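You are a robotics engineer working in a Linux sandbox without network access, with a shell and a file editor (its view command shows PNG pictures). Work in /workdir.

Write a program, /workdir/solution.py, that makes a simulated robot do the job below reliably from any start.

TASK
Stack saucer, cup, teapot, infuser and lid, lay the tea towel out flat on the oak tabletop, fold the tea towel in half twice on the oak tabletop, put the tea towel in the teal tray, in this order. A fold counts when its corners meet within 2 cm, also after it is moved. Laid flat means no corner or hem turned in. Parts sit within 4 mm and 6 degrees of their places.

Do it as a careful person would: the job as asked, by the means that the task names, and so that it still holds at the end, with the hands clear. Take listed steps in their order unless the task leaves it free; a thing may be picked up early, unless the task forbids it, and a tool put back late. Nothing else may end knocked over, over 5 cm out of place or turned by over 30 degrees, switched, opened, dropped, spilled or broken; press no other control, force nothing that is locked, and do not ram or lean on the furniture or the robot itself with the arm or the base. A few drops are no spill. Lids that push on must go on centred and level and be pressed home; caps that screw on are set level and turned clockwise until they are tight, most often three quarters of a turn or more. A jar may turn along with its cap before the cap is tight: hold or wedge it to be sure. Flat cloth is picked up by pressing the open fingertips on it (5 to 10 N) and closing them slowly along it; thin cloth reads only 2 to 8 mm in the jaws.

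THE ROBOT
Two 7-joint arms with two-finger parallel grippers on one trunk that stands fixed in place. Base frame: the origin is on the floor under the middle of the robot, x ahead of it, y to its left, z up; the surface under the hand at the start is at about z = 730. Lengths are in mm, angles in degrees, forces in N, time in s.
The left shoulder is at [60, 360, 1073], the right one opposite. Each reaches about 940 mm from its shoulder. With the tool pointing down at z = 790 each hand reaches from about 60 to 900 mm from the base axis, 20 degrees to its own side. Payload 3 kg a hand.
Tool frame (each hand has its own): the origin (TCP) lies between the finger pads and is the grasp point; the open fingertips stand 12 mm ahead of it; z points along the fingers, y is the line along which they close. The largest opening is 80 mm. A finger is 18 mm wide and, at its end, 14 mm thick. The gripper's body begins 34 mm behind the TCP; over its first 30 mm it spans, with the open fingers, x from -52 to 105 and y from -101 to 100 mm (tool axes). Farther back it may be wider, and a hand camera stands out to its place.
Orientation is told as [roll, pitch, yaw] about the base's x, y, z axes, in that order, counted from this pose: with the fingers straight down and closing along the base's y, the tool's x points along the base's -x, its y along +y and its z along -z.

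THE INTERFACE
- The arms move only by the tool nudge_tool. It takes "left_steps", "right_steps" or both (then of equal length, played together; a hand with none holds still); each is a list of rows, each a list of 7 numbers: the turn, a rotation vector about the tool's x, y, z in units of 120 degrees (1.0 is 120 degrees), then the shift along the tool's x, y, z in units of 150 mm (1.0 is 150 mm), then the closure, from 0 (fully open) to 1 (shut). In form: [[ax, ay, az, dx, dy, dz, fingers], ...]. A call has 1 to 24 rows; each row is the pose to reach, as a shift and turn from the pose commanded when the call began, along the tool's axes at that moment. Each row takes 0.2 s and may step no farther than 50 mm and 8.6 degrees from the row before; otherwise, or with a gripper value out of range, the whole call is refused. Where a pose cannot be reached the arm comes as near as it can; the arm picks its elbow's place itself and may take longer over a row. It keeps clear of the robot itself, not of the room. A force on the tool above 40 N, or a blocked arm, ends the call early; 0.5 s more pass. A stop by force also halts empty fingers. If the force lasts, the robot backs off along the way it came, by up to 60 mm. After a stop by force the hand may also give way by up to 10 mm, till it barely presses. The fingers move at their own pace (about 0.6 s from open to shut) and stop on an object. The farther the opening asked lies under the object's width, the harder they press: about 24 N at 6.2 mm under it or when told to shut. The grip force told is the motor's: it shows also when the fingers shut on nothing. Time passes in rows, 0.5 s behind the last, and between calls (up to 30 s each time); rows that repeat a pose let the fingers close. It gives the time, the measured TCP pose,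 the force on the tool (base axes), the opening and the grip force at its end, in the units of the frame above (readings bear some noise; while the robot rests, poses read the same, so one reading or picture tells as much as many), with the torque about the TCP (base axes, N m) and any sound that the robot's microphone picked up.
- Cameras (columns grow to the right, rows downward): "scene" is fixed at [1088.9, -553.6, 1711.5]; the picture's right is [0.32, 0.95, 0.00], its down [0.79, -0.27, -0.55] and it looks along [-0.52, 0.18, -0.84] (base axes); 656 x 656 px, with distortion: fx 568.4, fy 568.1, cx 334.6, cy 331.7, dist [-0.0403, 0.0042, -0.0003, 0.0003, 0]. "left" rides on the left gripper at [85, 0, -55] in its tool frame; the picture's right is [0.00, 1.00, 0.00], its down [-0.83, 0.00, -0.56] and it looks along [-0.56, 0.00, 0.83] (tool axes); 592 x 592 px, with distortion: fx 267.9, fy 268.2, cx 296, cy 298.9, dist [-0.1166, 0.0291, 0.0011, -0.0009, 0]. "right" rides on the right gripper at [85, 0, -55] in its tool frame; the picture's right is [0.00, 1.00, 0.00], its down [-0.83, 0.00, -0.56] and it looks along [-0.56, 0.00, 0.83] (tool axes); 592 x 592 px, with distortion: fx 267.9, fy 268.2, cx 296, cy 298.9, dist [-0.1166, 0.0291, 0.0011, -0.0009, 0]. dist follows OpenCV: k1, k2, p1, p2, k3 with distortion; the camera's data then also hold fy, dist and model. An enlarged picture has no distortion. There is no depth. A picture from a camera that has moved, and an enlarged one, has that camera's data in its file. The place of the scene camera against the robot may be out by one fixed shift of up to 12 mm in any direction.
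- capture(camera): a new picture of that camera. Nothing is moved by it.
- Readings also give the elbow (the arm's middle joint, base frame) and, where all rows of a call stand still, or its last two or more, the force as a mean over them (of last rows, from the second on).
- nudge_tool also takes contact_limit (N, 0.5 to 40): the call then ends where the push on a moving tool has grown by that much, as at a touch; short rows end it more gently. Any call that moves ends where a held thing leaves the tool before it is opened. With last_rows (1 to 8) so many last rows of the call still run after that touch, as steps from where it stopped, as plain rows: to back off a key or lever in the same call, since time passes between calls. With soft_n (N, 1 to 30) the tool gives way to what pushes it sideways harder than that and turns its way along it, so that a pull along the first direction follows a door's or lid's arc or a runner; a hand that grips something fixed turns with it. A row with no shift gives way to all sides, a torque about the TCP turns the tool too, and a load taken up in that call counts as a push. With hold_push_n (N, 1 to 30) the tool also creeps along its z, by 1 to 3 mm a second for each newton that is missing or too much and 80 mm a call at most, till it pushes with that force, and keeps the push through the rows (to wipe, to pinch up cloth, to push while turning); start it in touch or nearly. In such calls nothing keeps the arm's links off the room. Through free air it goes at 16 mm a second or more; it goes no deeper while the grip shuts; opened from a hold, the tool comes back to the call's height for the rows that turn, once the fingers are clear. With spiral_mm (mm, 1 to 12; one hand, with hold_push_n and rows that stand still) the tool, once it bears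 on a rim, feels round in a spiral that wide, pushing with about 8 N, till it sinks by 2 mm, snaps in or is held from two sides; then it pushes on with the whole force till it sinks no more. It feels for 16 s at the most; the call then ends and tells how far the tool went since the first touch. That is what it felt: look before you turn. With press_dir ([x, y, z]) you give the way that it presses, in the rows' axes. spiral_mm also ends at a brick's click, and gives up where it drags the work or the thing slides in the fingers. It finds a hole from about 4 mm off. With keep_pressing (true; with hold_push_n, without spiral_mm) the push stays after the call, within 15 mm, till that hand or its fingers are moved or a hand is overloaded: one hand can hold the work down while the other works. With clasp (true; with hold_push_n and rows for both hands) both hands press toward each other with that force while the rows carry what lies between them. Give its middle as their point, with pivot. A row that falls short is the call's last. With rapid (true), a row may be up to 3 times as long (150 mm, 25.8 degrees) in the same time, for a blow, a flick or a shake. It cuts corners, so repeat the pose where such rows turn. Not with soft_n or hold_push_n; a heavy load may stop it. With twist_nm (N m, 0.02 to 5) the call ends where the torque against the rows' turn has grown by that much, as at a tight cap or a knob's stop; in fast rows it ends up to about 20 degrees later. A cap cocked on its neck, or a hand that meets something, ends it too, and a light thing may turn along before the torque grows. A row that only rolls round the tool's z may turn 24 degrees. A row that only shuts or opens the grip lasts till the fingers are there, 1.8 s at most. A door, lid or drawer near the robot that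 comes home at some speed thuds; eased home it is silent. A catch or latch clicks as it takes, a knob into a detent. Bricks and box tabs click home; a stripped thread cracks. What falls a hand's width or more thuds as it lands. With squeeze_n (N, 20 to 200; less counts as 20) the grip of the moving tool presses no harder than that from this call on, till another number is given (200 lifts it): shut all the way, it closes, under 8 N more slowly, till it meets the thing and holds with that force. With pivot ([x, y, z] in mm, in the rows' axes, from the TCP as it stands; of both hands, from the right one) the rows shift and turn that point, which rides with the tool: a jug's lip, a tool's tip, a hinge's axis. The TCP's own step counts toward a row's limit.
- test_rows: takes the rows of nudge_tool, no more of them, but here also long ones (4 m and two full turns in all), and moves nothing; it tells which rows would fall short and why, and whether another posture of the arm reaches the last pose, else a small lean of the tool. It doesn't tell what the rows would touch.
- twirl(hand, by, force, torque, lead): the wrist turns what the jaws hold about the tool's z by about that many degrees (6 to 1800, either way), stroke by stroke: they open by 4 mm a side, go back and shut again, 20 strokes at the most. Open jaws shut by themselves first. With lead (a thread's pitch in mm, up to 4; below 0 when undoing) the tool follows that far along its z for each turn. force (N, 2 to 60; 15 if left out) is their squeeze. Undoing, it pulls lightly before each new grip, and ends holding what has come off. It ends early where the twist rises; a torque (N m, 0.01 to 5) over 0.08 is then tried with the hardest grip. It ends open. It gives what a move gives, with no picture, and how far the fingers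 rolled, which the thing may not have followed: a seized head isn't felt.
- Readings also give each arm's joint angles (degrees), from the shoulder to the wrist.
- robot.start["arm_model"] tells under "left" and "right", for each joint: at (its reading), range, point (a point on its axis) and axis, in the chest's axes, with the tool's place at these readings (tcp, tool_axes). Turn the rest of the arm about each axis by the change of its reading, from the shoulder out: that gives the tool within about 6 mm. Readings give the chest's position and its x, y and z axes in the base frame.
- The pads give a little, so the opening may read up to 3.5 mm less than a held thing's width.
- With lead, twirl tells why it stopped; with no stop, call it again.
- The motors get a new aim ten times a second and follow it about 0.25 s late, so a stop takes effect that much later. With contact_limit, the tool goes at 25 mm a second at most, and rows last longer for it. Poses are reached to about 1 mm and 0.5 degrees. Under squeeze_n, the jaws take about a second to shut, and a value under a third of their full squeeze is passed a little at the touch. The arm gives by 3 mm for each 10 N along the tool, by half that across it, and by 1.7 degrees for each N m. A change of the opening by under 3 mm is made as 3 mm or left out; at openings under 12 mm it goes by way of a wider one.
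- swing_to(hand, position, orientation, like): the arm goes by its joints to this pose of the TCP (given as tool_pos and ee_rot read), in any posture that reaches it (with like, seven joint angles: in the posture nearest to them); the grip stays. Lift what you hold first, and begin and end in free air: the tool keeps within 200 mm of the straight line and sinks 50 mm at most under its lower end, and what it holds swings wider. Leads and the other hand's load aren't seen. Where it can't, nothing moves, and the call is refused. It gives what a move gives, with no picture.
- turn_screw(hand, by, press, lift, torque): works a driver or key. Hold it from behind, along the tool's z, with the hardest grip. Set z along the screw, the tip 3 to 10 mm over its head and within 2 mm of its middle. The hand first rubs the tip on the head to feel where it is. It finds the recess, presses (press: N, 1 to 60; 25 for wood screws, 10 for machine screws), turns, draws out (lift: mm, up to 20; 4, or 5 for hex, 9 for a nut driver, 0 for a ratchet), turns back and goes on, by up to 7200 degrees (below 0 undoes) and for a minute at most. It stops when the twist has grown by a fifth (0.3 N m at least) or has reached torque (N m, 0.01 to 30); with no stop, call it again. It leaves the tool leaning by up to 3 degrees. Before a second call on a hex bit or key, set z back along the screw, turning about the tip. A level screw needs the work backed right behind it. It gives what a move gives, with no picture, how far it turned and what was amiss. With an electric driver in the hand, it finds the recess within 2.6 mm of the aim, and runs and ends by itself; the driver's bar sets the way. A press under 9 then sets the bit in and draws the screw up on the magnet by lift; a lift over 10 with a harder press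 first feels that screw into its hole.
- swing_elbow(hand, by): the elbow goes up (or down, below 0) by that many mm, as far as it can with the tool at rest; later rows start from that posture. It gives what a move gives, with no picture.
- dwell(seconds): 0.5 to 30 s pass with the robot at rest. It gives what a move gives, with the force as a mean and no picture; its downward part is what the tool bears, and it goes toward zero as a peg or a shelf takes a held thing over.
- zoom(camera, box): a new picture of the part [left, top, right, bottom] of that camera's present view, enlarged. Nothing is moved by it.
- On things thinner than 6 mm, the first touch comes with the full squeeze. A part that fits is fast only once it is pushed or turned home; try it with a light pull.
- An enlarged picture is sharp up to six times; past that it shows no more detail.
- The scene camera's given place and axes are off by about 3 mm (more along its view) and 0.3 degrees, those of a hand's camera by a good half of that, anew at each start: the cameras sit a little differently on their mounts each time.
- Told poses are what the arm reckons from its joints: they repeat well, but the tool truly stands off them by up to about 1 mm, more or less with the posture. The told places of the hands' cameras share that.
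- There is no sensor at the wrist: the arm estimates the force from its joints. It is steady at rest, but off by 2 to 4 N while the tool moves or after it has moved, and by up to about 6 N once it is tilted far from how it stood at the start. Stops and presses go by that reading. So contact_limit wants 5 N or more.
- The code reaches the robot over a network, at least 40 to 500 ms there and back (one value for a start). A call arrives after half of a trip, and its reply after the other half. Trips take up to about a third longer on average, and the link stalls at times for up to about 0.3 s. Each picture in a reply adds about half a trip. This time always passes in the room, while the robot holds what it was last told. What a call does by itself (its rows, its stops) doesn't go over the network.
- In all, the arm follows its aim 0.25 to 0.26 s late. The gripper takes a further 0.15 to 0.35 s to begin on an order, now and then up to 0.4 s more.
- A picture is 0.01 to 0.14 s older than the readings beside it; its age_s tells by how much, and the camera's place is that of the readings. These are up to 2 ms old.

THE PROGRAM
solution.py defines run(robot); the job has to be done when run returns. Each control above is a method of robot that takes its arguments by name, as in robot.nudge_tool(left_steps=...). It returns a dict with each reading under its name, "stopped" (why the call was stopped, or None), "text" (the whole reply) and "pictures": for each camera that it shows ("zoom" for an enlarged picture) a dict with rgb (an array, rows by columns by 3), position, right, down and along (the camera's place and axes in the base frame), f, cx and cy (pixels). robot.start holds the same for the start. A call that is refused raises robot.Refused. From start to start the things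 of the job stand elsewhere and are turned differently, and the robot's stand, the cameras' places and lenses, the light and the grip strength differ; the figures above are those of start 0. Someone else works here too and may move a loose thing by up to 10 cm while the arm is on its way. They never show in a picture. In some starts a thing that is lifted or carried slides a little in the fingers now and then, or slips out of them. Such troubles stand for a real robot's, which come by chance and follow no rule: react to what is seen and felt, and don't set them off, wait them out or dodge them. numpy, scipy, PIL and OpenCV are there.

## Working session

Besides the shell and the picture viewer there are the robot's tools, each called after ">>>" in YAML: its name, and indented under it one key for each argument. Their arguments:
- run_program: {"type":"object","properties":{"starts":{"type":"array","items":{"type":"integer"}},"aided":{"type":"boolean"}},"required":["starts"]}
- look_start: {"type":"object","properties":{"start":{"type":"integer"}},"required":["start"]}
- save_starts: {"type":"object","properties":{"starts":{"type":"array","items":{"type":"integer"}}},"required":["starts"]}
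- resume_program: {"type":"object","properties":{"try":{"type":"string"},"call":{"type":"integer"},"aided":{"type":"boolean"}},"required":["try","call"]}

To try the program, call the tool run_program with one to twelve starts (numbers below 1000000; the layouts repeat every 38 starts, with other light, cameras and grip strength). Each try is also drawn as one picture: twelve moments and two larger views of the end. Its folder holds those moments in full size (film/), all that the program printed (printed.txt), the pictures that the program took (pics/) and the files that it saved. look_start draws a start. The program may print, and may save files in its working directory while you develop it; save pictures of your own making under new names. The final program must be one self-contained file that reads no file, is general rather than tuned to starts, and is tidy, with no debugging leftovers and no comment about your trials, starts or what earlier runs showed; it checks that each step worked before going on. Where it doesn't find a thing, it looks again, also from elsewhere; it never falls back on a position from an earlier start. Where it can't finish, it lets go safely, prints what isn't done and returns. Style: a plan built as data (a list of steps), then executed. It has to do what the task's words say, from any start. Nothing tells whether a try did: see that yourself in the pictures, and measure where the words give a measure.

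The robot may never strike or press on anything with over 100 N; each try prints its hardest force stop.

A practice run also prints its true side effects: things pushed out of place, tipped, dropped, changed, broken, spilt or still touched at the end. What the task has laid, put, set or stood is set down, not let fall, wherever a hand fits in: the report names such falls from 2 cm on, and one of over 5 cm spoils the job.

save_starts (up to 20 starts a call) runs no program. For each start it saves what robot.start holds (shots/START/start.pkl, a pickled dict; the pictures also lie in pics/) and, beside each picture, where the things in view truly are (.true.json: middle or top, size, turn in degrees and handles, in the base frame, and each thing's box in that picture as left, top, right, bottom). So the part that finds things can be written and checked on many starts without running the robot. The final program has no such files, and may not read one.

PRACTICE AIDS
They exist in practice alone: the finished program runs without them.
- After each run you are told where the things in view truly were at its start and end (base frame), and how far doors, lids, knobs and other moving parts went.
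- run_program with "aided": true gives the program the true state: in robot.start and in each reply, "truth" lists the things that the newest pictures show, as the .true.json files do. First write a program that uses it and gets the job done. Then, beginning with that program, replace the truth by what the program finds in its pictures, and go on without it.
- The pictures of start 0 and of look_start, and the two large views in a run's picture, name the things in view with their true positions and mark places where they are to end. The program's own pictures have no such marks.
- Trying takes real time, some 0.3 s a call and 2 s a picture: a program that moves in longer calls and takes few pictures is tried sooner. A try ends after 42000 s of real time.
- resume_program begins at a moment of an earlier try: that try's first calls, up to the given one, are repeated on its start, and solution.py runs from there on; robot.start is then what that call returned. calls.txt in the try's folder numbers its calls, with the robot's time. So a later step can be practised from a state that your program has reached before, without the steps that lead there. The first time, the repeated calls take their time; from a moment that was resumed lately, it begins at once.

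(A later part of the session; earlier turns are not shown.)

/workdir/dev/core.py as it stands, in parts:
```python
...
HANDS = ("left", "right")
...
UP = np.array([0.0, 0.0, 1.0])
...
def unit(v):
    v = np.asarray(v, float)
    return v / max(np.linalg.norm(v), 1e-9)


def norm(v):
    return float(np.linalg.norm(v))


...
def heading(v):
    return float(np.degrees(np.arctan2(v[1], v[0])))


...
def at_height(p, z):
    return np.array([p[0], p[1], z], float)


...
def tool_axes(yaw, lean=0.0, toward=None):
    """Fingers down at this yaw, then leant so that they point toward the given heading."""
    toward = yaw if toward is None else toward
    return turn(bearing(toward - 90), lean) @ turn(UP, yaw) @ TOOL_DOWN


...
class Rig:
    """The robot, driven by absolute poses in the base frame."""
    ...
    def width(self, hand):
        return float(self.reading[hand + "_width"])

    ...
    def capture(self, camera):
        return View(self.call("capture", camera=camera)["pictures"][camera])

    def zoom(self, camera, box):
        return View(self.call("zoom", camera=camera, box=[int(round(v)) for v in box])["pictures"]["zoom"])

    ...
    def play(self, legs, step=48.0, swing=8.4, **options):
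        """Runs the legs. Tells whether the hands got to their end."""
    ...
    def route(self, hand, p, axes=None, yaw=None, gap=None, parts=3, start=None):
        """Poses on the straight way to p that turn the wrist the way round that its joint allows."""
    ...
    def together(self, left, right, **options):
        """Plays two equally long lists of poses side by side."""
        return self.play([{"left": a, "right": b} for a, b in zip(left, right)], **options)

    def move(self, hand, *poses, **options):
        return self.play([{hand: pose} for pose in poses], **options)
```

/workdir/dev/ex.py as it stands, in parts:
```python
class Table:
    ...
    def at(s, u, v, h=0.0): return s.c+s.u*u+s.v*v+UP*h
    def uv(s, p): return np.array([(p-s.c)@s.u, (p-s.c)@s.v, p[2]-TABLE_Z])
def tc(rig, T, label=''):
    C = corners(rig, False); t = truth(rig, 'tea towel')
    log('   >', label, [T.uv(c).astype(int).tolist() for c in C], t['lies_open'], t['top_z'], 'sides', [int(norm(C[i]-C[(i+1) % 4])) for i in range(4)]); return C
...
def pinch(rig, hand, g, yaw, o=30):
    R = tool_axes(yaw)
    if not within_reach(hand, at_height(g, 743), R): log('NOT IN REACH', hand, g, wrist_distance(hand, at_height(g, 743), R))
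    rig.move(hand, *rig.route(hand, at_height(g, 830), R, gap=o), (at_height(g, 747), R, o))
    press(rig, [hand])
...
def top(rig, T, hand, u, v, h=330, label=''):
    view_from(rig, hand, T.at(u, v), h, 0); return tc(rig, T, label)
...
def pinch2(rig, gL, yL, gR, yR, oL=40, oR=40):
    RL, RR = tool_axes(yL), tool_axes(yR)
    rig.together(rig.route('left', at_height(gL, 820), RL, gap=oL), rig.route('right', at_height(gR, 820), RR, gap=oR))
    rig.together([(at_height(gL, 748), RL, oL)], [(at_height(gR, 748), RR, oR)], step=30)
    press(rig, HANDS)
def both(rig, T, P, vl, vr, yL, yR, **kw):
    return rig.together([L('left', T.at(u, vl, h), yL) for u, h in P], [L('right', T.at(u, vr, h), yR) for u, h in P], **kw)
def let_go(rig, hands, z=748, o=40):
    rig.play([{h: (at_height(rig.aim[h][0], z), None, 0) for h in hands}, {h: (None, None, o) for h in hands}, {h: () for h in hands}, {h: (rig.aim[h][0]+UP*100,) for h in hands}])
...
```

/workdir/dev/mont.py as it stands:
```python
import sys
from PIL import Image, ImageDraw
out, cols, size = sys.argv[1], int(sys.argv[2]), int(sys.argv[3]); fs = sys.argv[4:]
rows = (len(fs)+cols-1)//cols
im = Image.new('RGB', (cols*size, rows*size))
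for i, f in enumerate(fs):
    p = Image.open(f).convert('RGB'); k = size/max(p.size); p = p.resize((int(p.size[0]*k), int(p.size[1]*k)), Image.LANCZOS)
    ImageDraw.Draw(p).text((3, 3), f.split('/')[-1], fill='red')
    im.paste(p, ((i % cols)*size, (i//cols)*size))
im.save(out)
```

```bash
cd /workdir; cat runs/016_start19/log.txt | cut -c1-200 | grep -E ">|STOP|\[[5-7]\]"; python dev/mont.py view/a.png 3 480 runs/016_start19/shots/*.png
```

```text
   > laid [[-232, 92, 39], [-257, -158, 51], [89, -198, 1], [85, 57, 24]] 0.85 799.0 sides [252, 351, 256, 319]
#4 nudge_tool L[6] [416.0, 30.0, 746.1] [0.2, 0.0, -89.7] F[-1.2, -0.2, 1.8] w2.8/5 R[6] [415.7, -196.1, 746.2] [0.1, 0.1, 90.0] F[-0.8, 0.2, 0.4] w3.2/4 t=123.5 real=13 
   > down [[-212, 91, 2], [-222, -159, 16], [89, -198, 1], [85, 57, 24]] 0.8 754.0 sides [251, 313, 256, 299]
#6 nudge_tool L[7] [389.2, 30.4, 745.8] [0.2, -0.3, -89.6] F[-0.5, -1.4, 2.9] w60.4/0 R[7] [388.2, -196.0, 745.6] [-0.1, 0.1, 90.0] F[1.0, -0.7, 1.1] w59.6/0 t=125.7 real=15 
   > top [[-267, 87, 9], [-250, -166, 11], [86, -159, 1], [43, 93, 24]] 0.82 754.0 sides [254, 336, 256, 310]
#13 nudge_tool L[5] [501.9, 19.3, 744.1] [0.2, 0.2, -83.3] F[-0.71, -1.44, 6.61] w2.4/12 R[5] [527.9, -191.8, 743.9] [-0.2, 0.0, 96.7] F[-2.28, -0.03, 6.5] w3.2/6 t=145.6 real=62 
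   > hang [[-35, 118, 15], [-44, -142, 9], [-16, -181, 62], [-3, 71, 78]] 0.09 954.0 sides [260, 71, 252, 84]
   > laid [[-44, 116, 1], [-66, -139, 1], [-95, -188, 1], [-100, 72, 22]] 0.53 753.0 sides [255, 56, 260, 74]
#18 nudge_tool L[6] [375.5, 21.4, 849.2] [-0.1, 0.2, -90.1] F[-0.1, -0.5, 0.9] w39.6/0 R[6] [376.4, -192.4, 849.3] [0.2, -0.3, 90.0] F[1.1, -1.3, 0.7] w40.0/0 t=154.2 real=22 
   > top [[-43, 116, 1], [-66, -139, 1], [-95, -188, 1], [-99, 72, 22]] 0.55 752.0 sides [256, 56, 260, 74]
```

View /workdir/view/a.png

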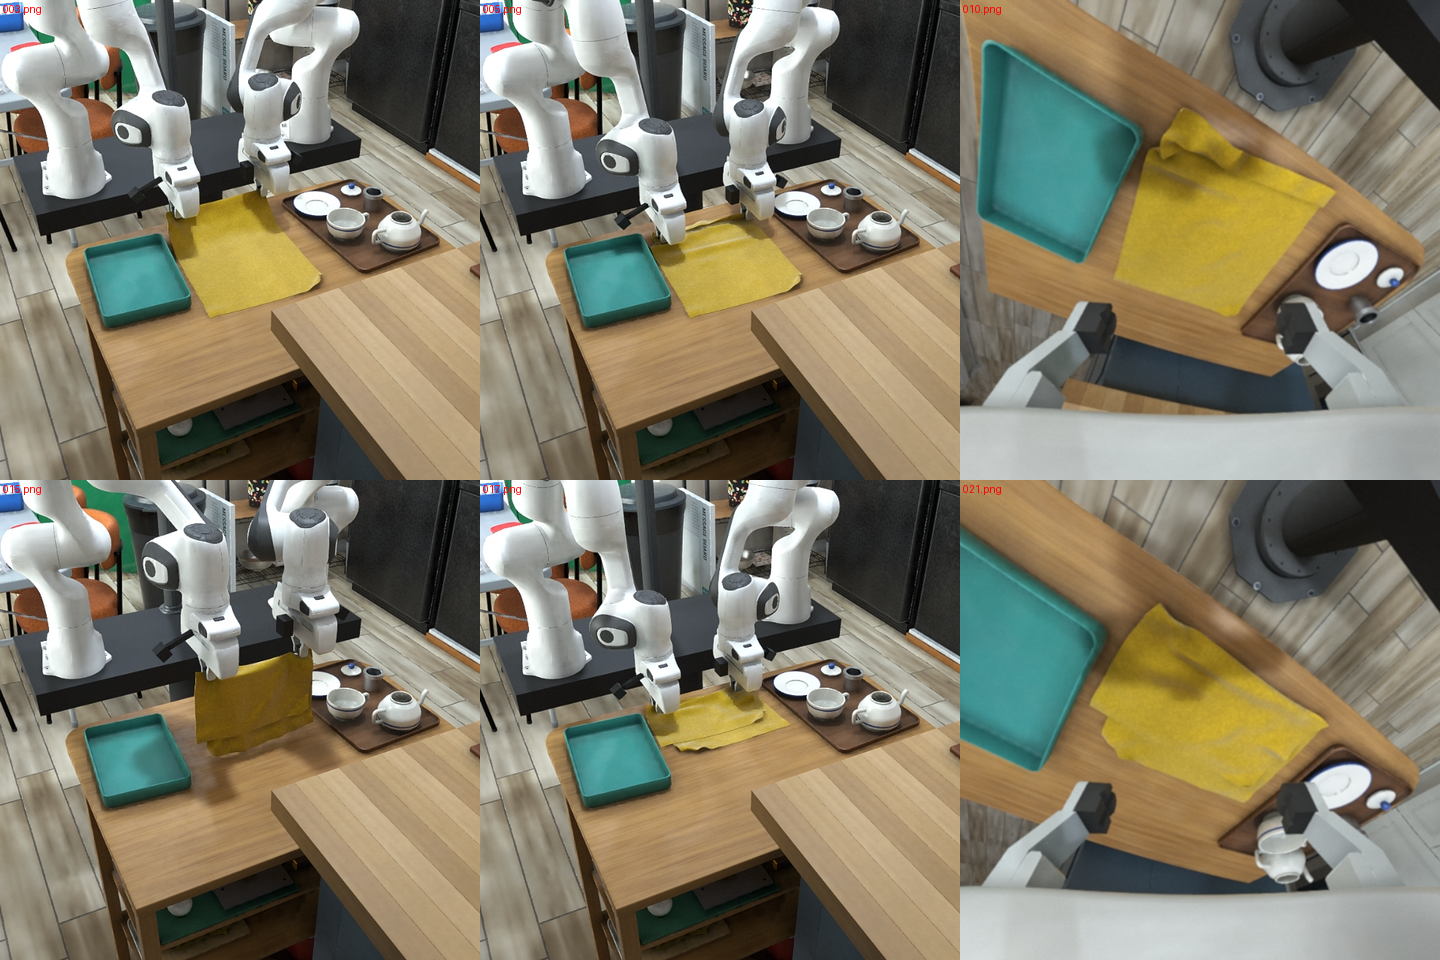

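```bash
cd /workdir; cat > dev/e9.py <<'E'
def drag(rig, hand, p, q, yaw, o=80, n=4):
    R = tool_axes(yaw)
    rig.move(hand, *rig.route(hand, at_height(p, 800), R, gap=o), (at_height(p, 750), R, o), step=45)
    rig.play([{hand: (), 'rows': 3}, {hand: (at_height(q, 750),), 'step': 15}], hold_push_n=n)
    rig.move(hand, (rig.aim[hand][0]+UP*80,))
def run(robot):
    rig = Rig(robot); T = Table(np.array([611., -50, 730]), 0.0)
    yR = 90; yL = -145; vl = 70; vr = vl-230
    both(rig, T, [(90, 400), (90, 400), (80, 350), (-20, 255), (-160, 125), (-250, 60), (-295, 35), (-300, 15)], vl, vr, yL, yR, step=35)
    rig.capture('scene'); tc(rig, T, 'laid')
    rig.play([{h: (None, None, 60) for h in HANDS}, {h: () for h in HANDS}, {h: (rig.aim[h][0]+UP*100,) for h in HANDS}])
    rig.move('left', *rig.route('left', np.array([380., 380, 1080]), tool_axes(0)))
    C = top(rig, T, 'right', -120, -50, 380, 'released')
    m = (C[0]+C[1])/2; p = m-T.u*18
    drag(rig, 'right', p, at_height(p+T.u*(135-T.uv(m)[0]), 0), 0)
    C = top(rig, T, 'right', -80, -50, 380, 'dragged')
    ml, mr = (C[0]+C[3])/2, (C[1]+C[2])/2; e2 = unit(at_height(C[1]-C[0], 0)); e1 = np.cross(UP, e2)
    gL = C[0]-e1*190+e2*20; gR = C[1]-e1*190-e2*20; yL = -90
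    pinch2(rig, gL, heading(e1)-90, gR, heading(e1)+90)
    u0 = T.uv(gL)[0]; vl = 70; vr = vl-norm((gL-gR)[:2])+4
    both(rig, T, [(u0, 120), (u0, 225), (-30, 225)], vl, vr, yL, yR, step=30)
    rig.capture('scene'); tc(rig, T, 'hang')
    both(rig, T, [(-40, 190), (-150, 100), (-215, 50), (-235, 22)], vl, vr, yL, yR, step=25)
    let_go(rig, HANDS, 752)
    rig.move('left', *rig.route('left', np.array([380., 380, 1080]), tool_axes(0)))
    C = top(rig, T, 'right', -150, -50, 300, 'top')
E
cat dev/core.py dev/dbg.py dev/ex.py dev/e9.py > solution.py
```

```text
(no output)
```

>>> resume_program:
  try: "010_start19"
  call: 40
  aided: true

```text
start 19: the program ran to its end; ended at 148 s after 22 calls; force stops 0; side effects: none; picture: runs/017_start19/film.png
truly, at the start (base frame, mm): blue-rimmed saucer middle [437.0, 164.0, 741.0], turned -87.0 degrees; wide teacup middle [572.0, 172.0, 759.0], turned 93.0 degrees; little teapot middle [655.0, 253.0, 770.0], turned -87.0 degrees; tea infuser middle [500.0, 291.0, 758.0], turned -87.0 degrees; teapot lid middle [413.0, 285.0, 748.0], turned -87.0 degrees; tea towel middle [628.0, -46.0, 749.0], its own corners [[557.0, -26.0, 731.0], [538.0, -110.0, 731.0], [588.0, -102.0, 775.0], [679.0, 67.0, 731.0]], 23% lying open; oak tabletop top [611.0, -50.0, 730.0], turned -90.0 degrees; basket top [524.0, -347.0, 734.0], turned -95.0 degrees; teal tray middle [524.0, -347.0, 747.0], turned -95.0 degrees; wooden tea tray middle [539.0, 218.0, 737.0], turned -87.0 degrees; lock cover middle [830.0, -228.0, 623.0], turned -90.0 degrees; lock case middle [790.0, -50.0, 615.0], turned -90.0 degrees; cover board middle [790.0, -288.0, 607.0], turned -90.0 degrees
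truly, at the end (base frame, mm): blue-rimmed saucer middle [437.0, 164.0, 741.0], turned -87.0 degrees; wide teacup middle [572.0, 172.0, 759.0], turned 93.0 degrees; little teapot middle [655.0, 253.0, 770.0], turned -87.0 degrees; tea infuser middle [500.0, 291.0, 758.0], turned -87.0 degrees; teapot lid middle [413.0, 285.0, 748.0], turned -87.0 degrees; tea towel middle [458.0, -97.0, 733.0], its own corners [[543.0, 50.0, 736.0], [552.0, -219.0, 731.0], [548.0, -240.0, 731.0], [539.0, 31.0, 735.0]], 50% lying open; oak tabletop top [611.0, -50.0, 730.0], turned -90.0 degrees; basket top [524.0, -347.0, 734.0], turned -95.0 degrees; teal tray middle [524.0, -347.0, 747.0], turned -95.0 degrees; wooden tea tray middle [539.0, 218.0, 737.0], turned -87.0 degrees
```

```bash
cd /workdir; cat runs/017_start19/log.txt | cut -c1-200 | grep -E ">|STOP|74[0-9]\.[0-9]\]|capture"; python dev/mont.py view/a.png 3 480 runs/017_start19/shots/*.png
```

```text
#2 nudge_tool L[6] [311.1, 19.2, 745.3] [0.0, 0.0, -145.1] F[0.2, -0.3, 1.7] w2.4/6 R[6] [311.3, -208.9, 744.7] [2.1, 0.8, 90.0] F[-0.1, 0.4, 1.2] w2.8/5 t=101.3 real=21 
#3 capture scene real=4 
   > laid [[64, 84, 6], [42, -184, 1], [-305, -164, -14], [-299, 76, -13]] 0.93 746.0 sides [268, 347, 241, 363]
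#7 capture right real=3 
   > released [[64, 84, 6], [43, -184, 1], [-296, -165, -45], [-280, 89, -33]] 0.89 742.0 sides [268, 342, 255, 346]
#9 nudge_tool R[9] [728.8, -98.5, 744.1] [0.1, 0.0, 0.1] F[-0.1, 1.5, 2.9] w79.6/0 t=115.8 real=17 
#12 capture right real=2 
   > dragged [[112, 86, 6], [99, -186, 1], [-289, -173, 1], [-280, 94, 1]] 1.0 740.0 sides [272, 388, 268, 392]
#14 nudge_tool L[3] [532.2, 24.8, 749.0] [0.3, 0.0, -92.8] F[-1.0, -1.1, 0.3] w39.6/0 R[3] [520.9, -207.5, 746.4] [-0.2, 0.0, 87.3] F[0.8, 0.0, 0.4] w39.6/0 t=125.0 real=5 
#15 nudge_tool L[5] [533.4, 24.5, 744.3] [0.3, 0.0, -93.0] F[-0.13, 0.61, 6.6] w3.2/4 R[5] [520.9, -206.6, 743.9] [-0.2, 0.2, 87.3] F[-0.09, 0.1, 6.83] w2.8/11 t=131.3 real=42 
#17 capture scene real=2 
   > hang [[-20, 101, 45], [-16, -167, 35], [-21, -187, 30], [-21, 79, 42]] 0.1 956.0 sides [268, 21, 266, 22]
#18 nudge_tool L[14] [375.2, 18.3, 748.8] [-0.2, -0.2, -89.8] F[-0.4, -0.6, 0.9] w3.2/3 R[14] [375.4, -207.6, 749.7] [-0.1, -0.3, 89.8] F[-1.1, -0.8, 0.9] w2.8/11 t=139.0 real=25 
#22 capture right real=1 
   > top [[-68, 100, 6], [-59, -169, 1], [-63, -190, 1], [-72, 81, 5]] 0.5 748.0 sides [269, 21, 271, 19]
```

View /workdir/view/a.png

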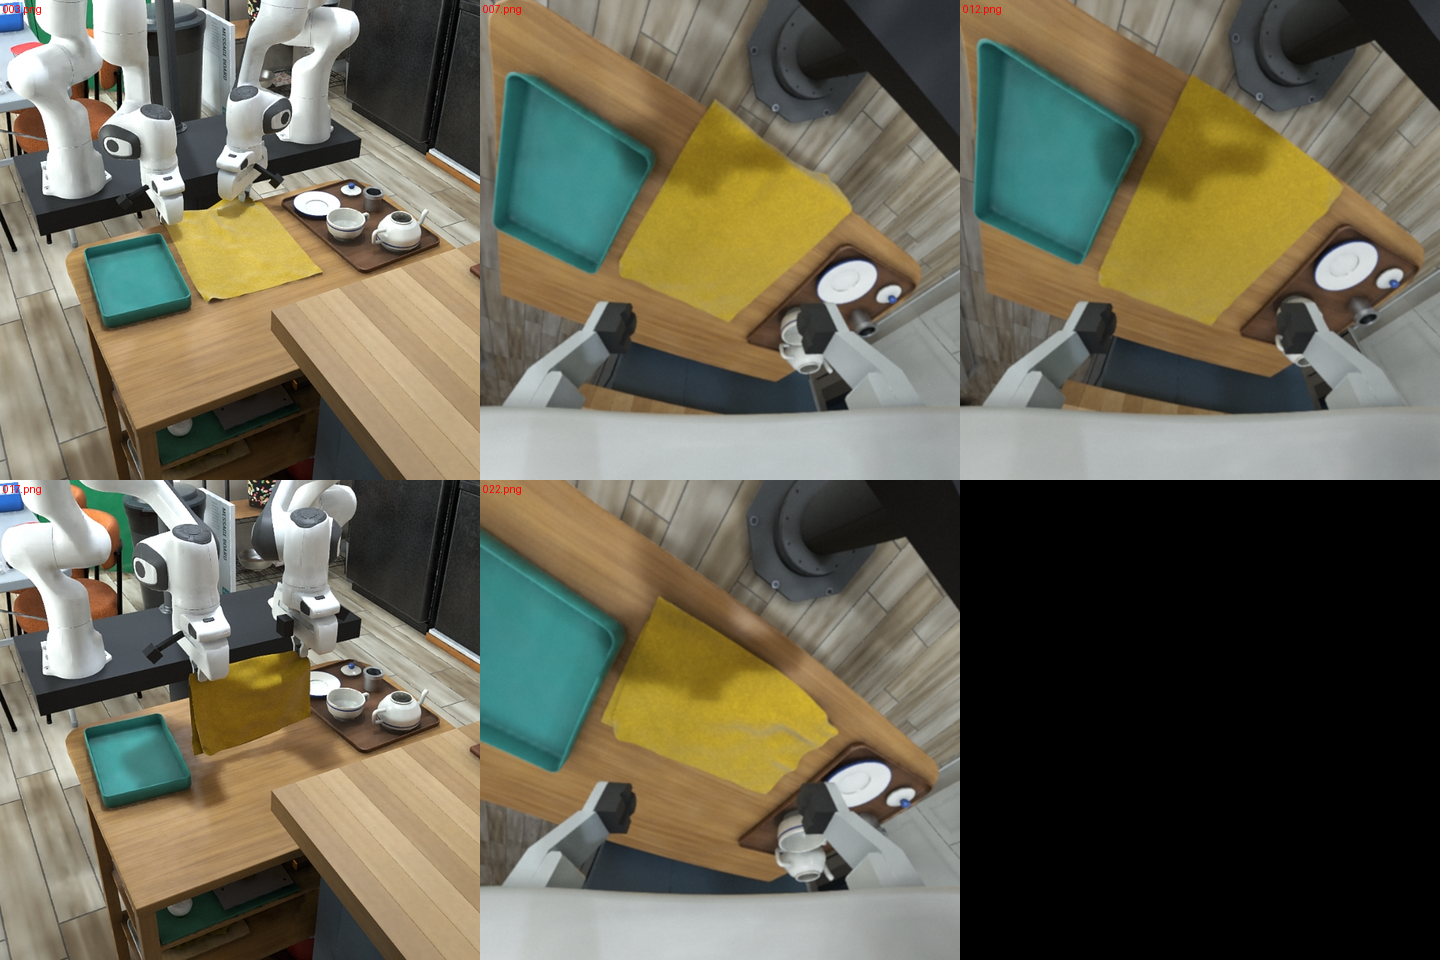

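```bash
cd /workdir
cat > dev/e10.py <<'E'
def run(robot):
    rig = Rig(robot); T = Table(np.array([611., -50, 730]), 0.0)
    g = T.at(-155, -46); R = tool_axes(1.5)
    pinch(rig, 'right', g, 1.5, 40)
    rig.move('right', (at_height(g, 730+190),), (T.at(-155, 20, 190),), step=25)
    rig.capture('scene'); tc(rig, T, 'hang')
    rig.move('right', (T.at(-155, 10, 140),), (T.at(-155, -70, 70),), (T.at(-155, -130, 26),), step=20)
    rig.capture('scene'); tc(rig, T, 'laid')
    let_go(rig, ['right'], 754)
    C = top(rig, T, 'right', -150, -50, 260, 'top')
E
cat dev/core.py dev/dbg.py dev/ex.py dev/e10.py > solution.py
```

```text
(no output)
```

>>> resume_program:
  try: "017_start19"
  call: 62
  aided: true

```text
start 19: the program ran to its end; ended at 168 s after 9 calls; force stops 0; side effects: none; picture: runs/018_start19/film.png
truly, at the start (base frame, mm): blue-rimmed saucer middle [437.0, 164.0, 741.0], turned -87.0 degrees; wide teacup middle [572.0, 172.0, 759.0], turned 93.0 degrees; little teapot middle [655.0, 253.0, 770.0], turned -87.0 degrees; tea infuser middle [500.0, 291.0, 758.0], turned -87.0 degrees; teapot lid middle [413.0, 285.0, 748.0], turned -87.0 degrees; tea towel middle [628.0, -46.0, 749.0], its own corners [[557.0, -26.0, 731.0], [538.0, -110.0, 731.0], [588.0, -102.0, 775.0], [679.0, 67.0, 731.0]], 23% lying open; oak tabletop top [611.0, -50.0, 730.0], turned -90.0 degrees; basket top [524.0, -347.0, 734.0], turned -95.0 degrees; teal tray middle [524.0, -347.0, 747.0], turned -95.0 degrees; wooden tea tray middle [539.0, 218.0, 737.0], turned -87.0 degrees; lock cover middle [830.0, -228.0, 623.0], turned -90.0 degrees; lock case middle [790.0, -50.0, 615.0], turned -90.0 degrees; cover board middle [790.0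, -288.0, 607.0], turned -90.0 degrees
truly, at the end (base frame, mm): blue-rimmed saucer middle [437.0, 164.0, 741.0], turned -87.0 degrees; wide teacup middle [572.0, 172.0, 759.0], turned 93.0 degrees; little teapot middle [655.0, 253.0, 770.0], turned -87.0 degrees; tea infuser middle [500.0, 291.0, 758.0], turned -87.0 degrees; teapot lid middle [413.0, 285.0, 748.0], turned -87.0 degrees; tea towel middle [448.0, -102.0, 742.0], its own corners [[535.0, -63.0, 735.0], [471.0, -104.0, 732.0], [476.0, -244.0, 731.0], [523.0, 18.0, 750.0]], 27% lying open; oak tabletop top [611.0, -50.0, 730.0], turned -90.0 degrees; basket top [524.0, -347.0, 734.0], turned -95.0 degrees; teal tray middle [524.0, -347.0, 747.0], turned -95.0 degrees; wooden tea tray middle [539.0, 218.0, 737.0], turned -87.0 degrees
```

```bash
cd /workdir; cat runs/018_start19/log.txt | cut -c1-200 | grep -E ">|STOP|74[0-9]\.[0-9]\]|capture"; python - <<'E'
from PIL import Image
import glob
fs=sorted(glob.glob('runs/018_start19/shots/*.png'))
im=Image.new('RGB',(1500,500))
for i,f in enumerate(fs):
    p=Image.open(f)
    if p.size[0]>600: p=p.crop((180,230,480,530))
    im.paste(p.resize((500,500),Image.LANCZOS),(500*i,0))
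im.save('view/a.png')
E
```

```text
#1 nudge_tool R[8] [455.2, -96.9, 747.8] [-0.2, 0.0, 1.4] F[0.3, -1.0, 0.5] w40.0/0 t=151.0 real=10 
#2 nudge_tool R[5] [455.7, -96.6, 744.4] [-0.1, 0.0, 1.4] F[-1.73, -0.55, 6.65] w4.0/3 t=157.3 real=38 
#4 capture scene real=2 
   > hang [[-78, 17, 36], [-117, -11, 44], [-139, -172, 1], [-79, 87, 14]] 0.26 916.0 sides [49, 168, 266, 72]
#6 capture scene real=2 
   > laid [[-76, -12, 4], [-141, -55, 2], [-136, -193, 1], [-87, 70, 18]] 0.26 779.0 sides [77, 138, 268, 83]
#9 capture right real=1 
   > top [[-76, -13, 5], [-140, -54, 2], [-135, -194, 1], [-88, 68, 20]] 0.27 778.0 sides [76, 140, 266, 83]
```

View /workdir/view/a.png

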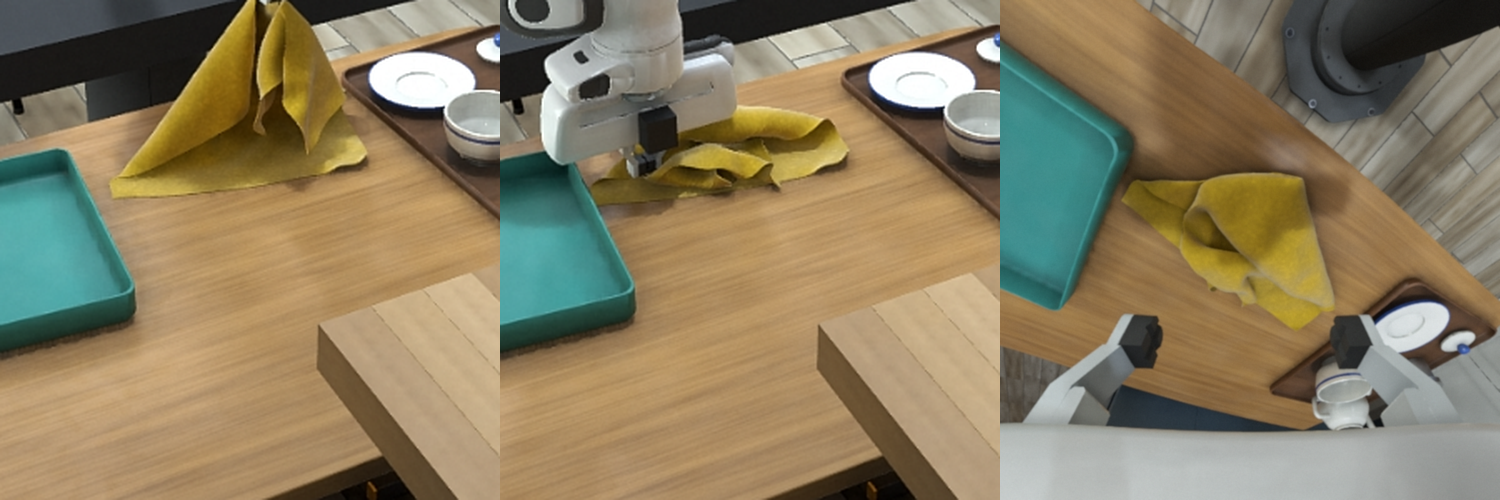

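```bash
cd /workdir
cat > dev/e10.py <<'E'
def trial(rig, T, g, yaw, o, n, label):
    R = tool_axes(yaw)
    rig.move('right', *rig.route('right', at_height(g, 800), R, gap=o), (at_height(g, 751), R, o))
    rig.play([{'right': (), 'rows': 4}, {'right': (None, None, 0)}, {'right': ()}], hold_push_n=n)
    rig.move('right', (at_height(g, 775),))
    rig.zoom('right', [176, 250, 416, 490]); tc(rig, T, label+' w=%.1f' % rig.width('right'))
    rig.move('right', (at_height(g, 749),), (None, None, o), (), (at_height(g, 800),))
def run(robot):
    rig = Rig(robot); T = Table(np.array([611., -50, 730]), 0.0)
    trial(rig, T, T.at(-78, -138), 0, 40, 7, 'T1')
    trial(rig, T, T.at(-104, 66), 90, 40, 12, 'T2')
    trial(rig, T, T.at(-82, -45), 0, 60, 10, 'T3')
    trial(rig, T, T.at(-232, -45), 0, 40, 7, 'T4')
E
cat dev/core.py dev/dbg.py dev/ex.py dev/e10.py > solution.py
```

```text
(no output)
```

>>> resume_program:
  try: "017_start19"
  call: 62
  aided: true

```text
start 19: the program ran to its end; ended at 192 s after 20 calls; force stops 0; side effects: none; picture: runs/019_start19/film.png
truly, at the start (base frame, mm): blue-rimmed saucer middle [437.0, 164.0, 741.0], turned -87.0 degrees; wide teacup middle [572.0, 172.0, 759.0], turned 93.0 degrees; little teapot middle [655.0, 253.0, 770.0], turned -87.0 degrees; tea infuser middle [500.0, 291.0, 758.0], turned -87.0 degrees; teapot lid middle [413.0, 285.0, 748.0], turned -87.0 degrees; tea towel middle [628.0, -46.0, 749.0], its own corners [[557.0, -26.0, 731.0], [538.0, -110.0, 731.0], [588.0, -102.0, 775.0], [679.0, 67.0, 731.0]], 23% lying open; oak tabletop top [611.0, -50.0, 730.0], turned -90.0 degrees; basket top [524.0, -347.0, 734.0], turned -95.0 degrees; teal tray middle [524.0, -347.0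, 747.0], turned -95.0 degrees; wooden tea tray middle [539.0, 218.0, 737.0], turned -87.0 degrees; lock cover middle [830.0, -228.0, 623.0], turned -90.0 degrees; lock case middle [790.0, -50.0, 615.0], turned -90.0 degrees; cover board middle [790.0, -288.0, 607.0], turned -90.0 degrees
truly, at the end (base frame, mm): blue-rimmed saucer middle [437.0, 164.0, 741.0], turned -87.0 degrees; wide teacup middle [572.0, 172.0, 759.0], turned 93.0 degrees; little teapot middle [655.0, 253.0, 770.0], turned -87.0 degrees; tea infuser middle [500.0, 291.0, 758.0], turned -87.0 degrees; teapot lid middle [413.0, 285.0, 748.0], turned -87.0 degrees; tea towel middle [458.0, -94.0, 734.0], its own corners [[537.0, 44.0, 737.0], [546.0, -184.0, 732.0], [557.0, -227.0, 731.0], [540.0, 39.0, 738.0]], 48% lying open; oak tabletop top [611.0, -50.0, 730.0], turned -90.0 degrees; basket top [524.0, -347.0, 734.0], turned -95.0 degrees; teal tray middle [524.0, -347.0, 747.0], turned -95.0 degrees; wooden tea tray middle [539.0, 218.0, 737.0], turned -87.0 degrees
```

```bash
cd /workdir; cat runs/019_start19/log.txt | cut -c1-200 | grep -E ">|STOP|\[6\]"; python dev/mont.py view/a.png 4 420 runs/019_start19/shots/*.png
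```

```text
#2 nudge_tool R[6] [533.2, -188.6, 745.3] [-0.1, 0.2, 0.2] F[-0.55, -0.12, 6.29] w2.8/6 t=157.6 real=51 
   > T1 w=2.8 [[-51, 84, 8], [-59, -135, 13], [-61, -191, 3], [-68, 77, 6]] 0.49 776.0 sides [219, 56, 268, 18]
#7 nudge_tool R[6] [508.0, 17.8, 745.0] [-0.4, 0.0, 90.1] F[-0.94, -1.4, 11.85] w4.0/5 t=170.3 real=91 
   > T2 w=2.4 [[-93, 90, 1], [-69, -146, 3], [-60, -194, 1], [-67, 78, 8]] 0.47 766.0 sides [237, 48, 272, 29]
#12 nudge_tool R[6] [527.9, -96.8, 744.7] [-0.2, 0.2, -0.5] F[-0.14, -1.46, 9.86] w4.4/6 t=181.7 real=42 
   > T3 w=4.4 [[-42, 69, 8], [-54, -106, 3], [-33, -151, 1], [-48, 60, 4]] 0.43 778.0 sides [175, 49, 211, 11]
#17 nudge_tool R[6] [379.1, -95.2, 744.3] [0.2, -0.1, 0.2] F[0.19, -1.7, 5.7] w2.0/26 t=189.4 real=31 
   > T4 w=2.0 [[-75, 95, 8], [-67, -133, 2], [-59, -177, 1], [-72, 90, 8]] 0.46 775.0 sides [228, 44, 267, 5]
```

View /workdir/view/a.png

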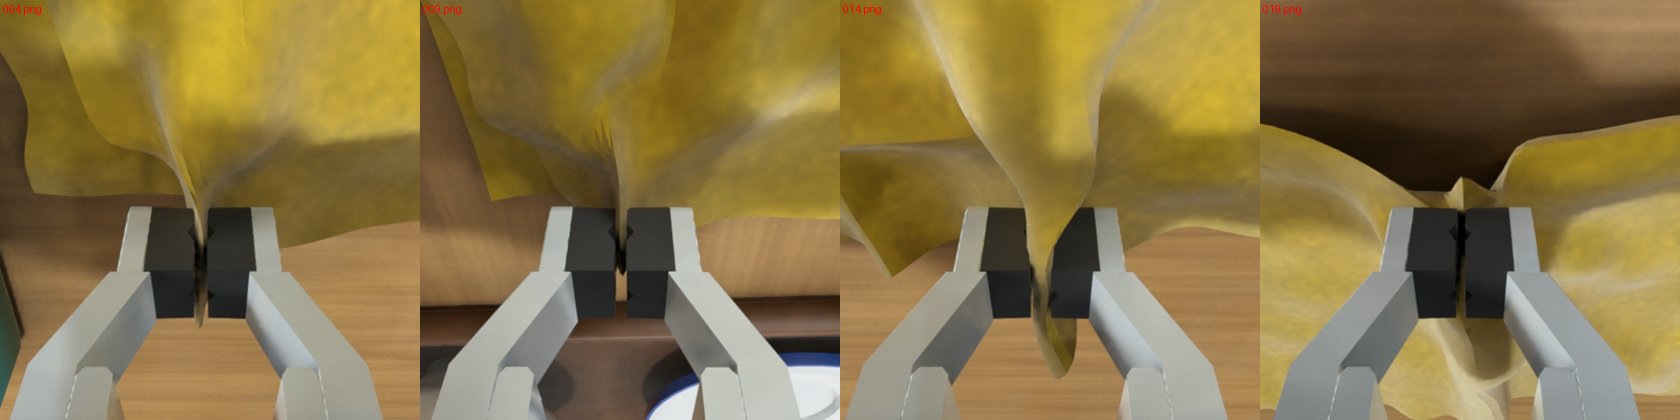

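```bash
cd /workdir; cat > dev/e10.py <<'E'
def trial(rig, T, g, yaw, o, n, label):
    R = tool_axes(yaw)
    rig.move('right', *rig.route('right', at_height(g, 800), R, gap=o), (at_height(g, 751), R, o))
    rig.play([{'right': (), 'rows': 4}, {'right': (None, None, 0)}, {'right': ()}], hold_push_n=n)
    rig.move('right', (at_height(g, 775),))
    rig.zoom('right', [146, 220, 446, 520]); tc(rig, T, label+' w=%.1f' % rig.width('right'))
def run(robot):
    rig = Rig(robot); T = Table(np.array([611., -50, 730]), 0.0)
    k = int(open('/workdir/dev/k.txt').read()); open('/workdir/dev/k.txt', 'w').write(str(k+1))
    o, n, u = [(60, 10, -82), (78, 7, -85), (66, 18, -82)][k]
    trial(rig, T, T.at(u, -50), 1, o, n, 'o%d n%d' % (o, n))
E
echo 0 > dev/k.txt; cat dev/core.py dev/dbg.py dev/ex.py dev/e10.py > solution.py
```

```text
(no output)
```

>>> resume_program:
  try: "017_start19"
  call: 62
  aided: true

```text
start 19: the program ran to its end; ended at 155 s after 4 calls; force stops 0; side effects: ts towel is still touched; picture: runs/020_start19/film.png
truly, at the start (base frame, mm): blue-rimmed saucer middle [437.0, 164.0, 741.0], turned -87.0 degrees; wide teacup middle [572.0, 172.0, 759.0], turned 93.0 degrees; little teapot middle [655.0, 253.0, 770.0], turned -87.0 degrees; tea infuser middle [500.0, 291.0, 758.0], turned -87.0 degrees; teapot lid middle [413.0, 285.0, 748.0], turned -87.0 degrees; tea towel middle [628.0, -46.0, 749.0], its own corners [[557.0, -26.0, 731.0], [538.0, -110.0, 731.0], [588.0, -102.0, 775.0], [679.0, 67.0, 731.0]], 23% lying open; oak tabletop top [611.0, -50.0, 730.0], turned -90.0 degrees; basket top [524.0, -347.0, 734.0], turned -95.0 degrees; teal tray middle [524.0, -347.0, 747.0], turned -95.0 degrees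; wooden tea tray middle [539.0, 218.0, 737.0], turned -87.0 degrees; lock cover middle [830.0, -228.0, 623.0], turned -90.0 degrees; lock case middle [790.0, -50.0, 615.0], turned -90.0 degrees; cover board middle [790.0, -288.0, 607.0], turned -90.0 degrees
truly, at the end (base frame, mm): blue-rimmed saucer middle [437.0, 164.0, 741.0], turned -87.0 degrees; wide teacup middle [572.0, 172.0, 759.0], turned 93.0 degrees; little teapot middle [655.0, 253.0, 770.0], turned -87.0 degrees; tea infuser middle [500.0, 291.0, 758.0], turned -87.0 degrees; teapot lid middle [413.0, 285.0, 748.0], turned -87.0 degrees; tea towel middle [464.0, -97.0, 738.0], its own corners [[567.0, 17.0, 738.0], [564.0, -190.0, 731.0], [562.0, -216.0, 731.0], [553.0, 9.0, 734.0]], 46% lying open; oak tabletop top [611.0, -50.0, 730.0], turned -90.0 degrees; basket top [524.0, -347.0, 734.0], turned -95.0 degrees; teal tray middle [524.0, -347.0, 747.0], turned -95.0 degrees; lock case middle [790.0, -50.0, 615.0], turned -90.0 degrees; wooden tea tray middle [539.0, 218.0, 737.0], turned -87.0 degrees; lock cover middle [830.0, -228.0, 623.0], turned -90.0 degrees; cover board middle [790.0, -288.0, 607.0], turned -90.0 degrees; folded yellow t-shirt middle [715.0, -329.0, 458.0], turned -91.0 degrees; linen board middle [710.0, -328.0, 444.0], turned -90.0 degrees; porcelain door knob middle [845.0, -378.0, 628.0], turned -90.0 degrees
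```

>>> resume_program:
  try: "017_start19"
  call: 62
  aided: true

```text
start 19: the program ran to its end; ended at 155 s after 4 calls; force stops 0; side effects: ts towel is still touched; picture: runs/021_start19/film.png
truly, at the start (base frame, mm): blue-rimmed saucer middle [437.0, 164.0, 741.0], turned -87.0 degrees; wide teacup middle [572.0, 172.0, 759.0], turned 93.0 degrees; little teapot middle [655.0, 253.0, 770.0], turned -87.0 degrees; tea infuser middle [500.0, 291.0, 758.0], turned -87.0 degrees; teapot lid middle [413.0, 285.0, 748.0], turned -87.0 degrees; tea towel middle [628.0, -46.0, 749.0], its own corners [[557.0, -26.0, 731.0], [538.0, -110.0, 731.0], [588.0, -102.0, 775.0], [679.0, 67.0, 731.0]], 23% lying open; oak tabletop top [611.0, -50.0, 730.0], turned -90.0 degrees; basket top [524.0, -347.0, 734.0], turned -95.0 degrees; teal tray middle [524.0, -347.0, 747.0], turned -95.0 degrees; wooden tea tray middle [539.0, 218.0, 737.0], turned -87.0 degrees; lock cover middle [830.0, -228.0, 623.0], turned -90.0 degrees; lock case middle [790.0, -50.0, 615.0], turned -90.0 degrees; cover board middle [790.0, -288.0, 607.0], turned -90.0 degrees
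truly, at the end (base frame, mm): blue-rimmed saucer middle [437.0, 164.0, 741.0], turned -87.0 degrees; wide teacup middle [572.0, 172.0, 759.0], turned 93.0 degrees; little teapot middle [655.0, 253.0, 770.0], turned -87.0 degrees; tea infuser middle [500.0, 291.0, 758.0], turned -87.0 degrees; teapot lid middle [413.0, 285.0, 748.0], turned -87.0 degrees; tea towel middle [465.0, -96.0, 737.0], its own corners [[567.0, 16.0, 738.0], [566.0, -188.0, 731.0], [564.0, -212.0, 731.0], [549.0, 12.0, 736.0]], 46% lying open; oak tabletop top [611.0, -50.0, 730.0], turned -90.0 degrees; basket top [524.0, -347.0, 734.0], turned -95.0 degrees; teal tray middle [524.0, -347.0, 747.0], turned -95.0 degrees; lock case middle [790.0, -50.0, 615.0], turned -90.0 degrees; wooden tea tray middle [539.0, 218.0, 737.0], turned -87.0 degrees; lock cover middle [830.0, -228.0, 623.0], turned -90.0 degrees; cover board middle [790.0, -288.0, 607.0], turned -90.0 degrees; folded yellow t-shirt middle [715.0, -329.0, 458.0], turned -91.0 degrees; linen board middle [710.0, -328.0, 444.0], turned -90.0 degrees; porcelain door knob middle [845.0, -378.0, 628.0], turned -90.0 degrees
```

>>> resume_program:
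  try: "017_start19"
  call: 62
  aided: true

```text
start 19: the program ran to its end; ended at 156 s after 4 calls; force stops 0; side effects: ts towel is still touched; picture: runs/022_start19/film.png
truly, at the start (base frame, mm): blue-rimmed saucer middle [437.0, 164.0, 741.0], turned -87.0 degrees; wide teacup middle [572.0, 172.0, 759.0], turned 93.0 degrees; little teapot middle [655.0, 253.0, 770.0], turned -87.0 degrees; tea infuser middle [500.0, 291.0, 758.0], turned -87.0 degrees; teapot lid middle [413.0, 285.0, 748.0], turned -87.0 degrees; tea towel middle [628.0, -46.0, 749.0], its own corners [[557.0, -26.0, 731.0], [538.0, -110.0, 731.0], [588.0, -102.0, 775.0], [679.0, 67.0, 731.0]], 23% lying open; oak tabletop top [611.0, -50.0, 730.0], turned -90.0 degrees; basket top [524.0, -347.0, 734.0], turned -95.0 degrees; teal tray middle [524.0, -347.0, 747.0], turned -95.0 degrees; wooden tea tray middle [539.0, 218.0, 737.0], turned -87.0 degrees; lock cover middle [830.0, -228.0, 623.0], turned -90.0 degrees; lock case middle [790.0, -50.0, 615.0], turned -90.0 degrees; cover board middle [790.0, -288.0, 607.0], turned -90.0 degrees
truly, at the end (base frame, mm): blue-rimmed saucer middle [437.0, 164.0, 741.0], turned -87.0 degrees; wide teacup middle [572.0, 172.0, 759.0], turned 93.0 degrees; little teapot middle [655.0, 253.0, 770.0], turned -87.0 degrees; tea infuser middle [500.0, 291.0, 758.0], turned -87.0 degrees; teapot lid middle [413.0, 285.0, 748.0], turned -87.0 degrees; tea towel middle [464.0, -98.0, 737.0], its own corners [[567.0, 16.0, 737.0], [563.0, -193.0, 731.0], [561.0, -217.0, 731.0], [552.0, 9.0, 734.0]], 46% lying open; oak tabletop top [611.0, -50.0, 730.0], turned -90.0 degrees; basket top [524.0, -347.0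, 734.0], turned -95.0 degrees; teal tray middle [524.0, -347.0, 747.0], turned -95.0 degrees; lock case middle [790.0, -50.0, 615.0], turned -90.0 degrees; wooden tea tray middle [539.0, 218.0, 737.0], turned -87.0 degrees; lock cover middle [830.0, -228.0, 623.0], turned -90.0 degrees; cover board middle [790.0, -288.0, 607.0], turned -90.0 degrees; folded yellow t-shirt middle [715.0, -329.0, 458.0], turned -91.0 degrees; linen board middle [710.0, -328.0, 444.0], turned -90.0 degrees; porcelain door knob middle [845.0, -378.0, 628.0], turned -90.0 degrees
```

```bash
cd /workdir; cat runs/02[012]_start19/log.txt | cut -c1-200 | grep -E ">|STOP|\[6\]"; python dev/mont.py view/a.png 3 400 runs/02[012]_start19/shots/*.png
```

```text
#2 nudge_tool R[6] [529.2, -99.8, 744.9] [0.1, -0.2, 1.3] F[0.87, -0.73, 8.1] w12.8/24 t=154.1 real=18 
   > o60 n10 w=12.8 [[-44, 67, 8], [-47, -140, 1], [-49, -166, 1], [-58, 59, 4]] 0.46 776.0 sides [207, 26, 225, 16]
#2 nudge_tool R[6] [525.8, -100.3, 745.0] [-0.2, -0.4, 1.2] F[-0.02, -0.58, 5.71] w12.8/26 t=154.4 real=20 
   > o78 n7 w=12.8 [[-44, 66, 8], [-45, -138, 1], [-47, -162, 1], [-62, 61, 6]] 0.46 777.0 sides [204, 24, 224, 18]
#2 nudge_tool R[6] [529.9, -99.0, 744.7] [-0.1, -0.3, 1.0] F[-1.23, -1.29, 15.99] w12.8/24 t=154.5 real=24 
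   > o66 n18 w=12.4 [[-44, 66, 7], [-48, -143, 1], [-50, -167, 1], [-59, 58, 4]] 0.46 772.0 sides [209, 24, 226, 16]
```

View /workdir/view/a.png

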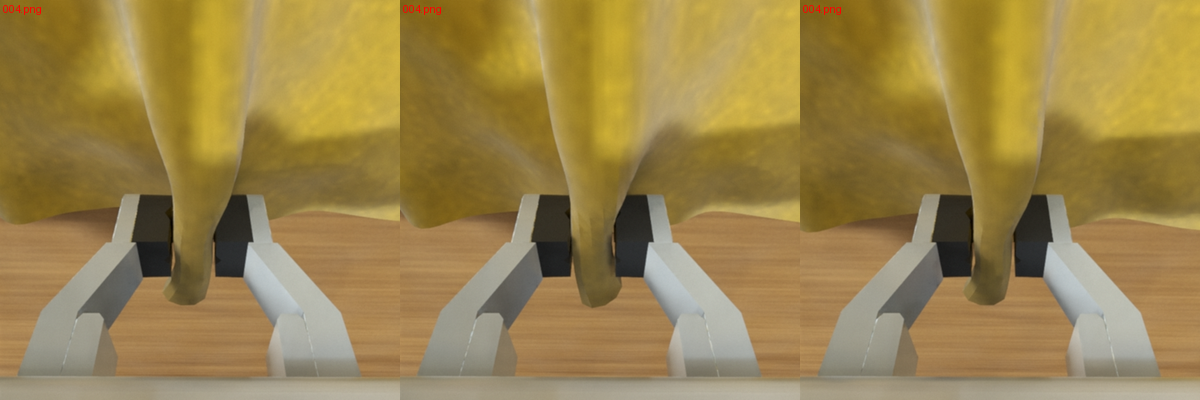

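```bash
cd /workdir
cat > dev/e10.py <<'E'
def run(robot):
    rig = Rig(robot); T = Table(np.array([611., -50, 730]), 0.0)
    v0 = -47; uL, uR = -228, -85
    RL, RR = tool_axes(1, 10, 1), tool_axes(181, 10, 181)
    rig.move('right', *rig.route('right', T.at(uR, v0, 70), RR, gap=60))
    rig.move('left', *rig.route('left', T.at(uL, v0, 150), RL, gap=60), (T.at(uL, v0, 70),))
    rig.together([(T.at(uL, v0, 22),)], [(T.at(uR, v0+2, 22),)], step=30)
    rig.play([dict({h: () for h in HANDS}, rows=4), {h: (None, None, 0) for h in HANDS}, {h: () for h in HANDS}], hold_push_n=9)
    def go(P, **k): return rig.together([(T.at(uL, v, h),) for v, h in P], [(T.at(uR, v, h),) for v, h in P], **k)
    go([(v0, 165), (40, 165)], step=25)
    rig.capture('scene'); tc(rig, T, 'hang')
    go([(30, 125), (-50, 65), (-100, 28)], step=20)
    rig.capture('scene'); tc(rig, T, 'laid')
    rig.play([{h: (None, None, 50) for h in HANDS}, {h: () for h in HANDS}, {h: (rig.aim[h][0]+UP*100,) for h in HANDS}])
    rig.move('left', *rig.route('left', np.array([380., 380, 1080]), tool_axes(0)))
    C = top(rig, T, 'right', -150, -50, 260, 'top')
E
cat dev/core.py dev/dbg.py dev/ex.py dev/e10.py > solution.py
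cat > dev/show.py <<'E'
import sys, glob
from PIL import Image, ImageDraw
run=sys.argv[1]; size=int(sys.argv[2]); crop=tuple(map(int,sys.argv[3].split(','))) if len(sys.argv)>3 else None
fs=sorted(glob.glob('runs/%s*/shots/*.png'%run))[-8:]
cols=min(4,len(fs)); im=Image.new('RGB',(cols*size,((len(fs)+cols-1)//cols)*size))
for i,f in enumerate(fs):
    p=Image.open(f)
    if p.size[0]>600 and crop: p=p.crop(crop)
    p=p.resize((size,size),Image.LANCZOS); ImageDraw.Draw(p).text((3,3),f[5:8]+' '+f[-7:-4],fill='red')
    im.paste(p,(size*(i%cols),size*(i//cols)))
im.save('view/a.png')
E
```

```text
(no output)
```

>>> resume_program:
  try: "017_start19"
  call: 62
  aided: true

```text
start 19: the program ran to its end; ended at 182 s after 12 calls; force stops 0; side effects: none; picture: runs/023_start19/film.png
truly, at the start (base frame, mm): blue-rimmed saucer middle [437.0, 164.0, 741.0], turned -87.0 degrees; wide teacup middle [572.0, 172.0, 759.0], turned 93.0 degrees; little teapot middle [655.0, 253.0, 770.0], turned -87.0 degrees; tea infuser middle [500.0, 291.0, 758.0], turned -87.0 degrees; teapot lid middle [413.0, 285.0, 748.0], turned -87.0 degrees; tea towel middle [628.0, -46.0, 749.0], its own corners [[557.0, -26.0, 731.0], [538.0, -110.0, 731.0], [588.0, -102.0, 775.0], [679.0, 67.0, 731.0]], 23% lying open; oak tabletop top [611.0, -50.0, 730.0], turned -90.0 degrees; basket top [524.0, -347.0, 734.0], turned -95.0 degrees; teal tray middle [524.0, -347.0, 747.0], turned -95.0 degrees; wooden tea tray middle [539.0, 218.0, 737.0], turned -87.0 degrees; lock cover middle [830.0, -228.0, 623.0], turned -90.0 degrees; lock case middle [790.0, -50.0, 615.0], turned -90.0 degrees; cover board middle [790.0, -288.0, 607.0], turned -90.0 degrees
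truly, at the end (base frame, mm): blue-rimmed saucer middle [437.0, 164.0, 741.0], turned -87.0 degrees; wide teacup middle [572.0, 172.0, 759.0], turned 93.0 degrees; little teapot middle [655.0, 253.0, 770.0], turned -87.0 degrees; tea infuser middle [500.0, 291.0, 758.0], turned -87.0 degrees; teapot lid middle [413.0, 285.0, 748.0], turned -87.0 degrees; tea towel middle [437.0, -92.0, 740.0], its own corners [[552.0, -29.0, 731.0], [524.0, -72.0, 737.0], [444.0, -92.0, 731.0], [457.0, -7.0, 740.0]], 29% lying open; oak tabletop top [611.0, -50.0, 730.0], turned -90.0 degrees; basket top [524.0, -347.0, 734.0], turned -95.0 degrees; teal tray middle [524.0, -347.0, 747.0], turned -95.0 degrees; wooden tea tray middle [539.0, 218.0, 737.0], turned -87.0 degrees
```

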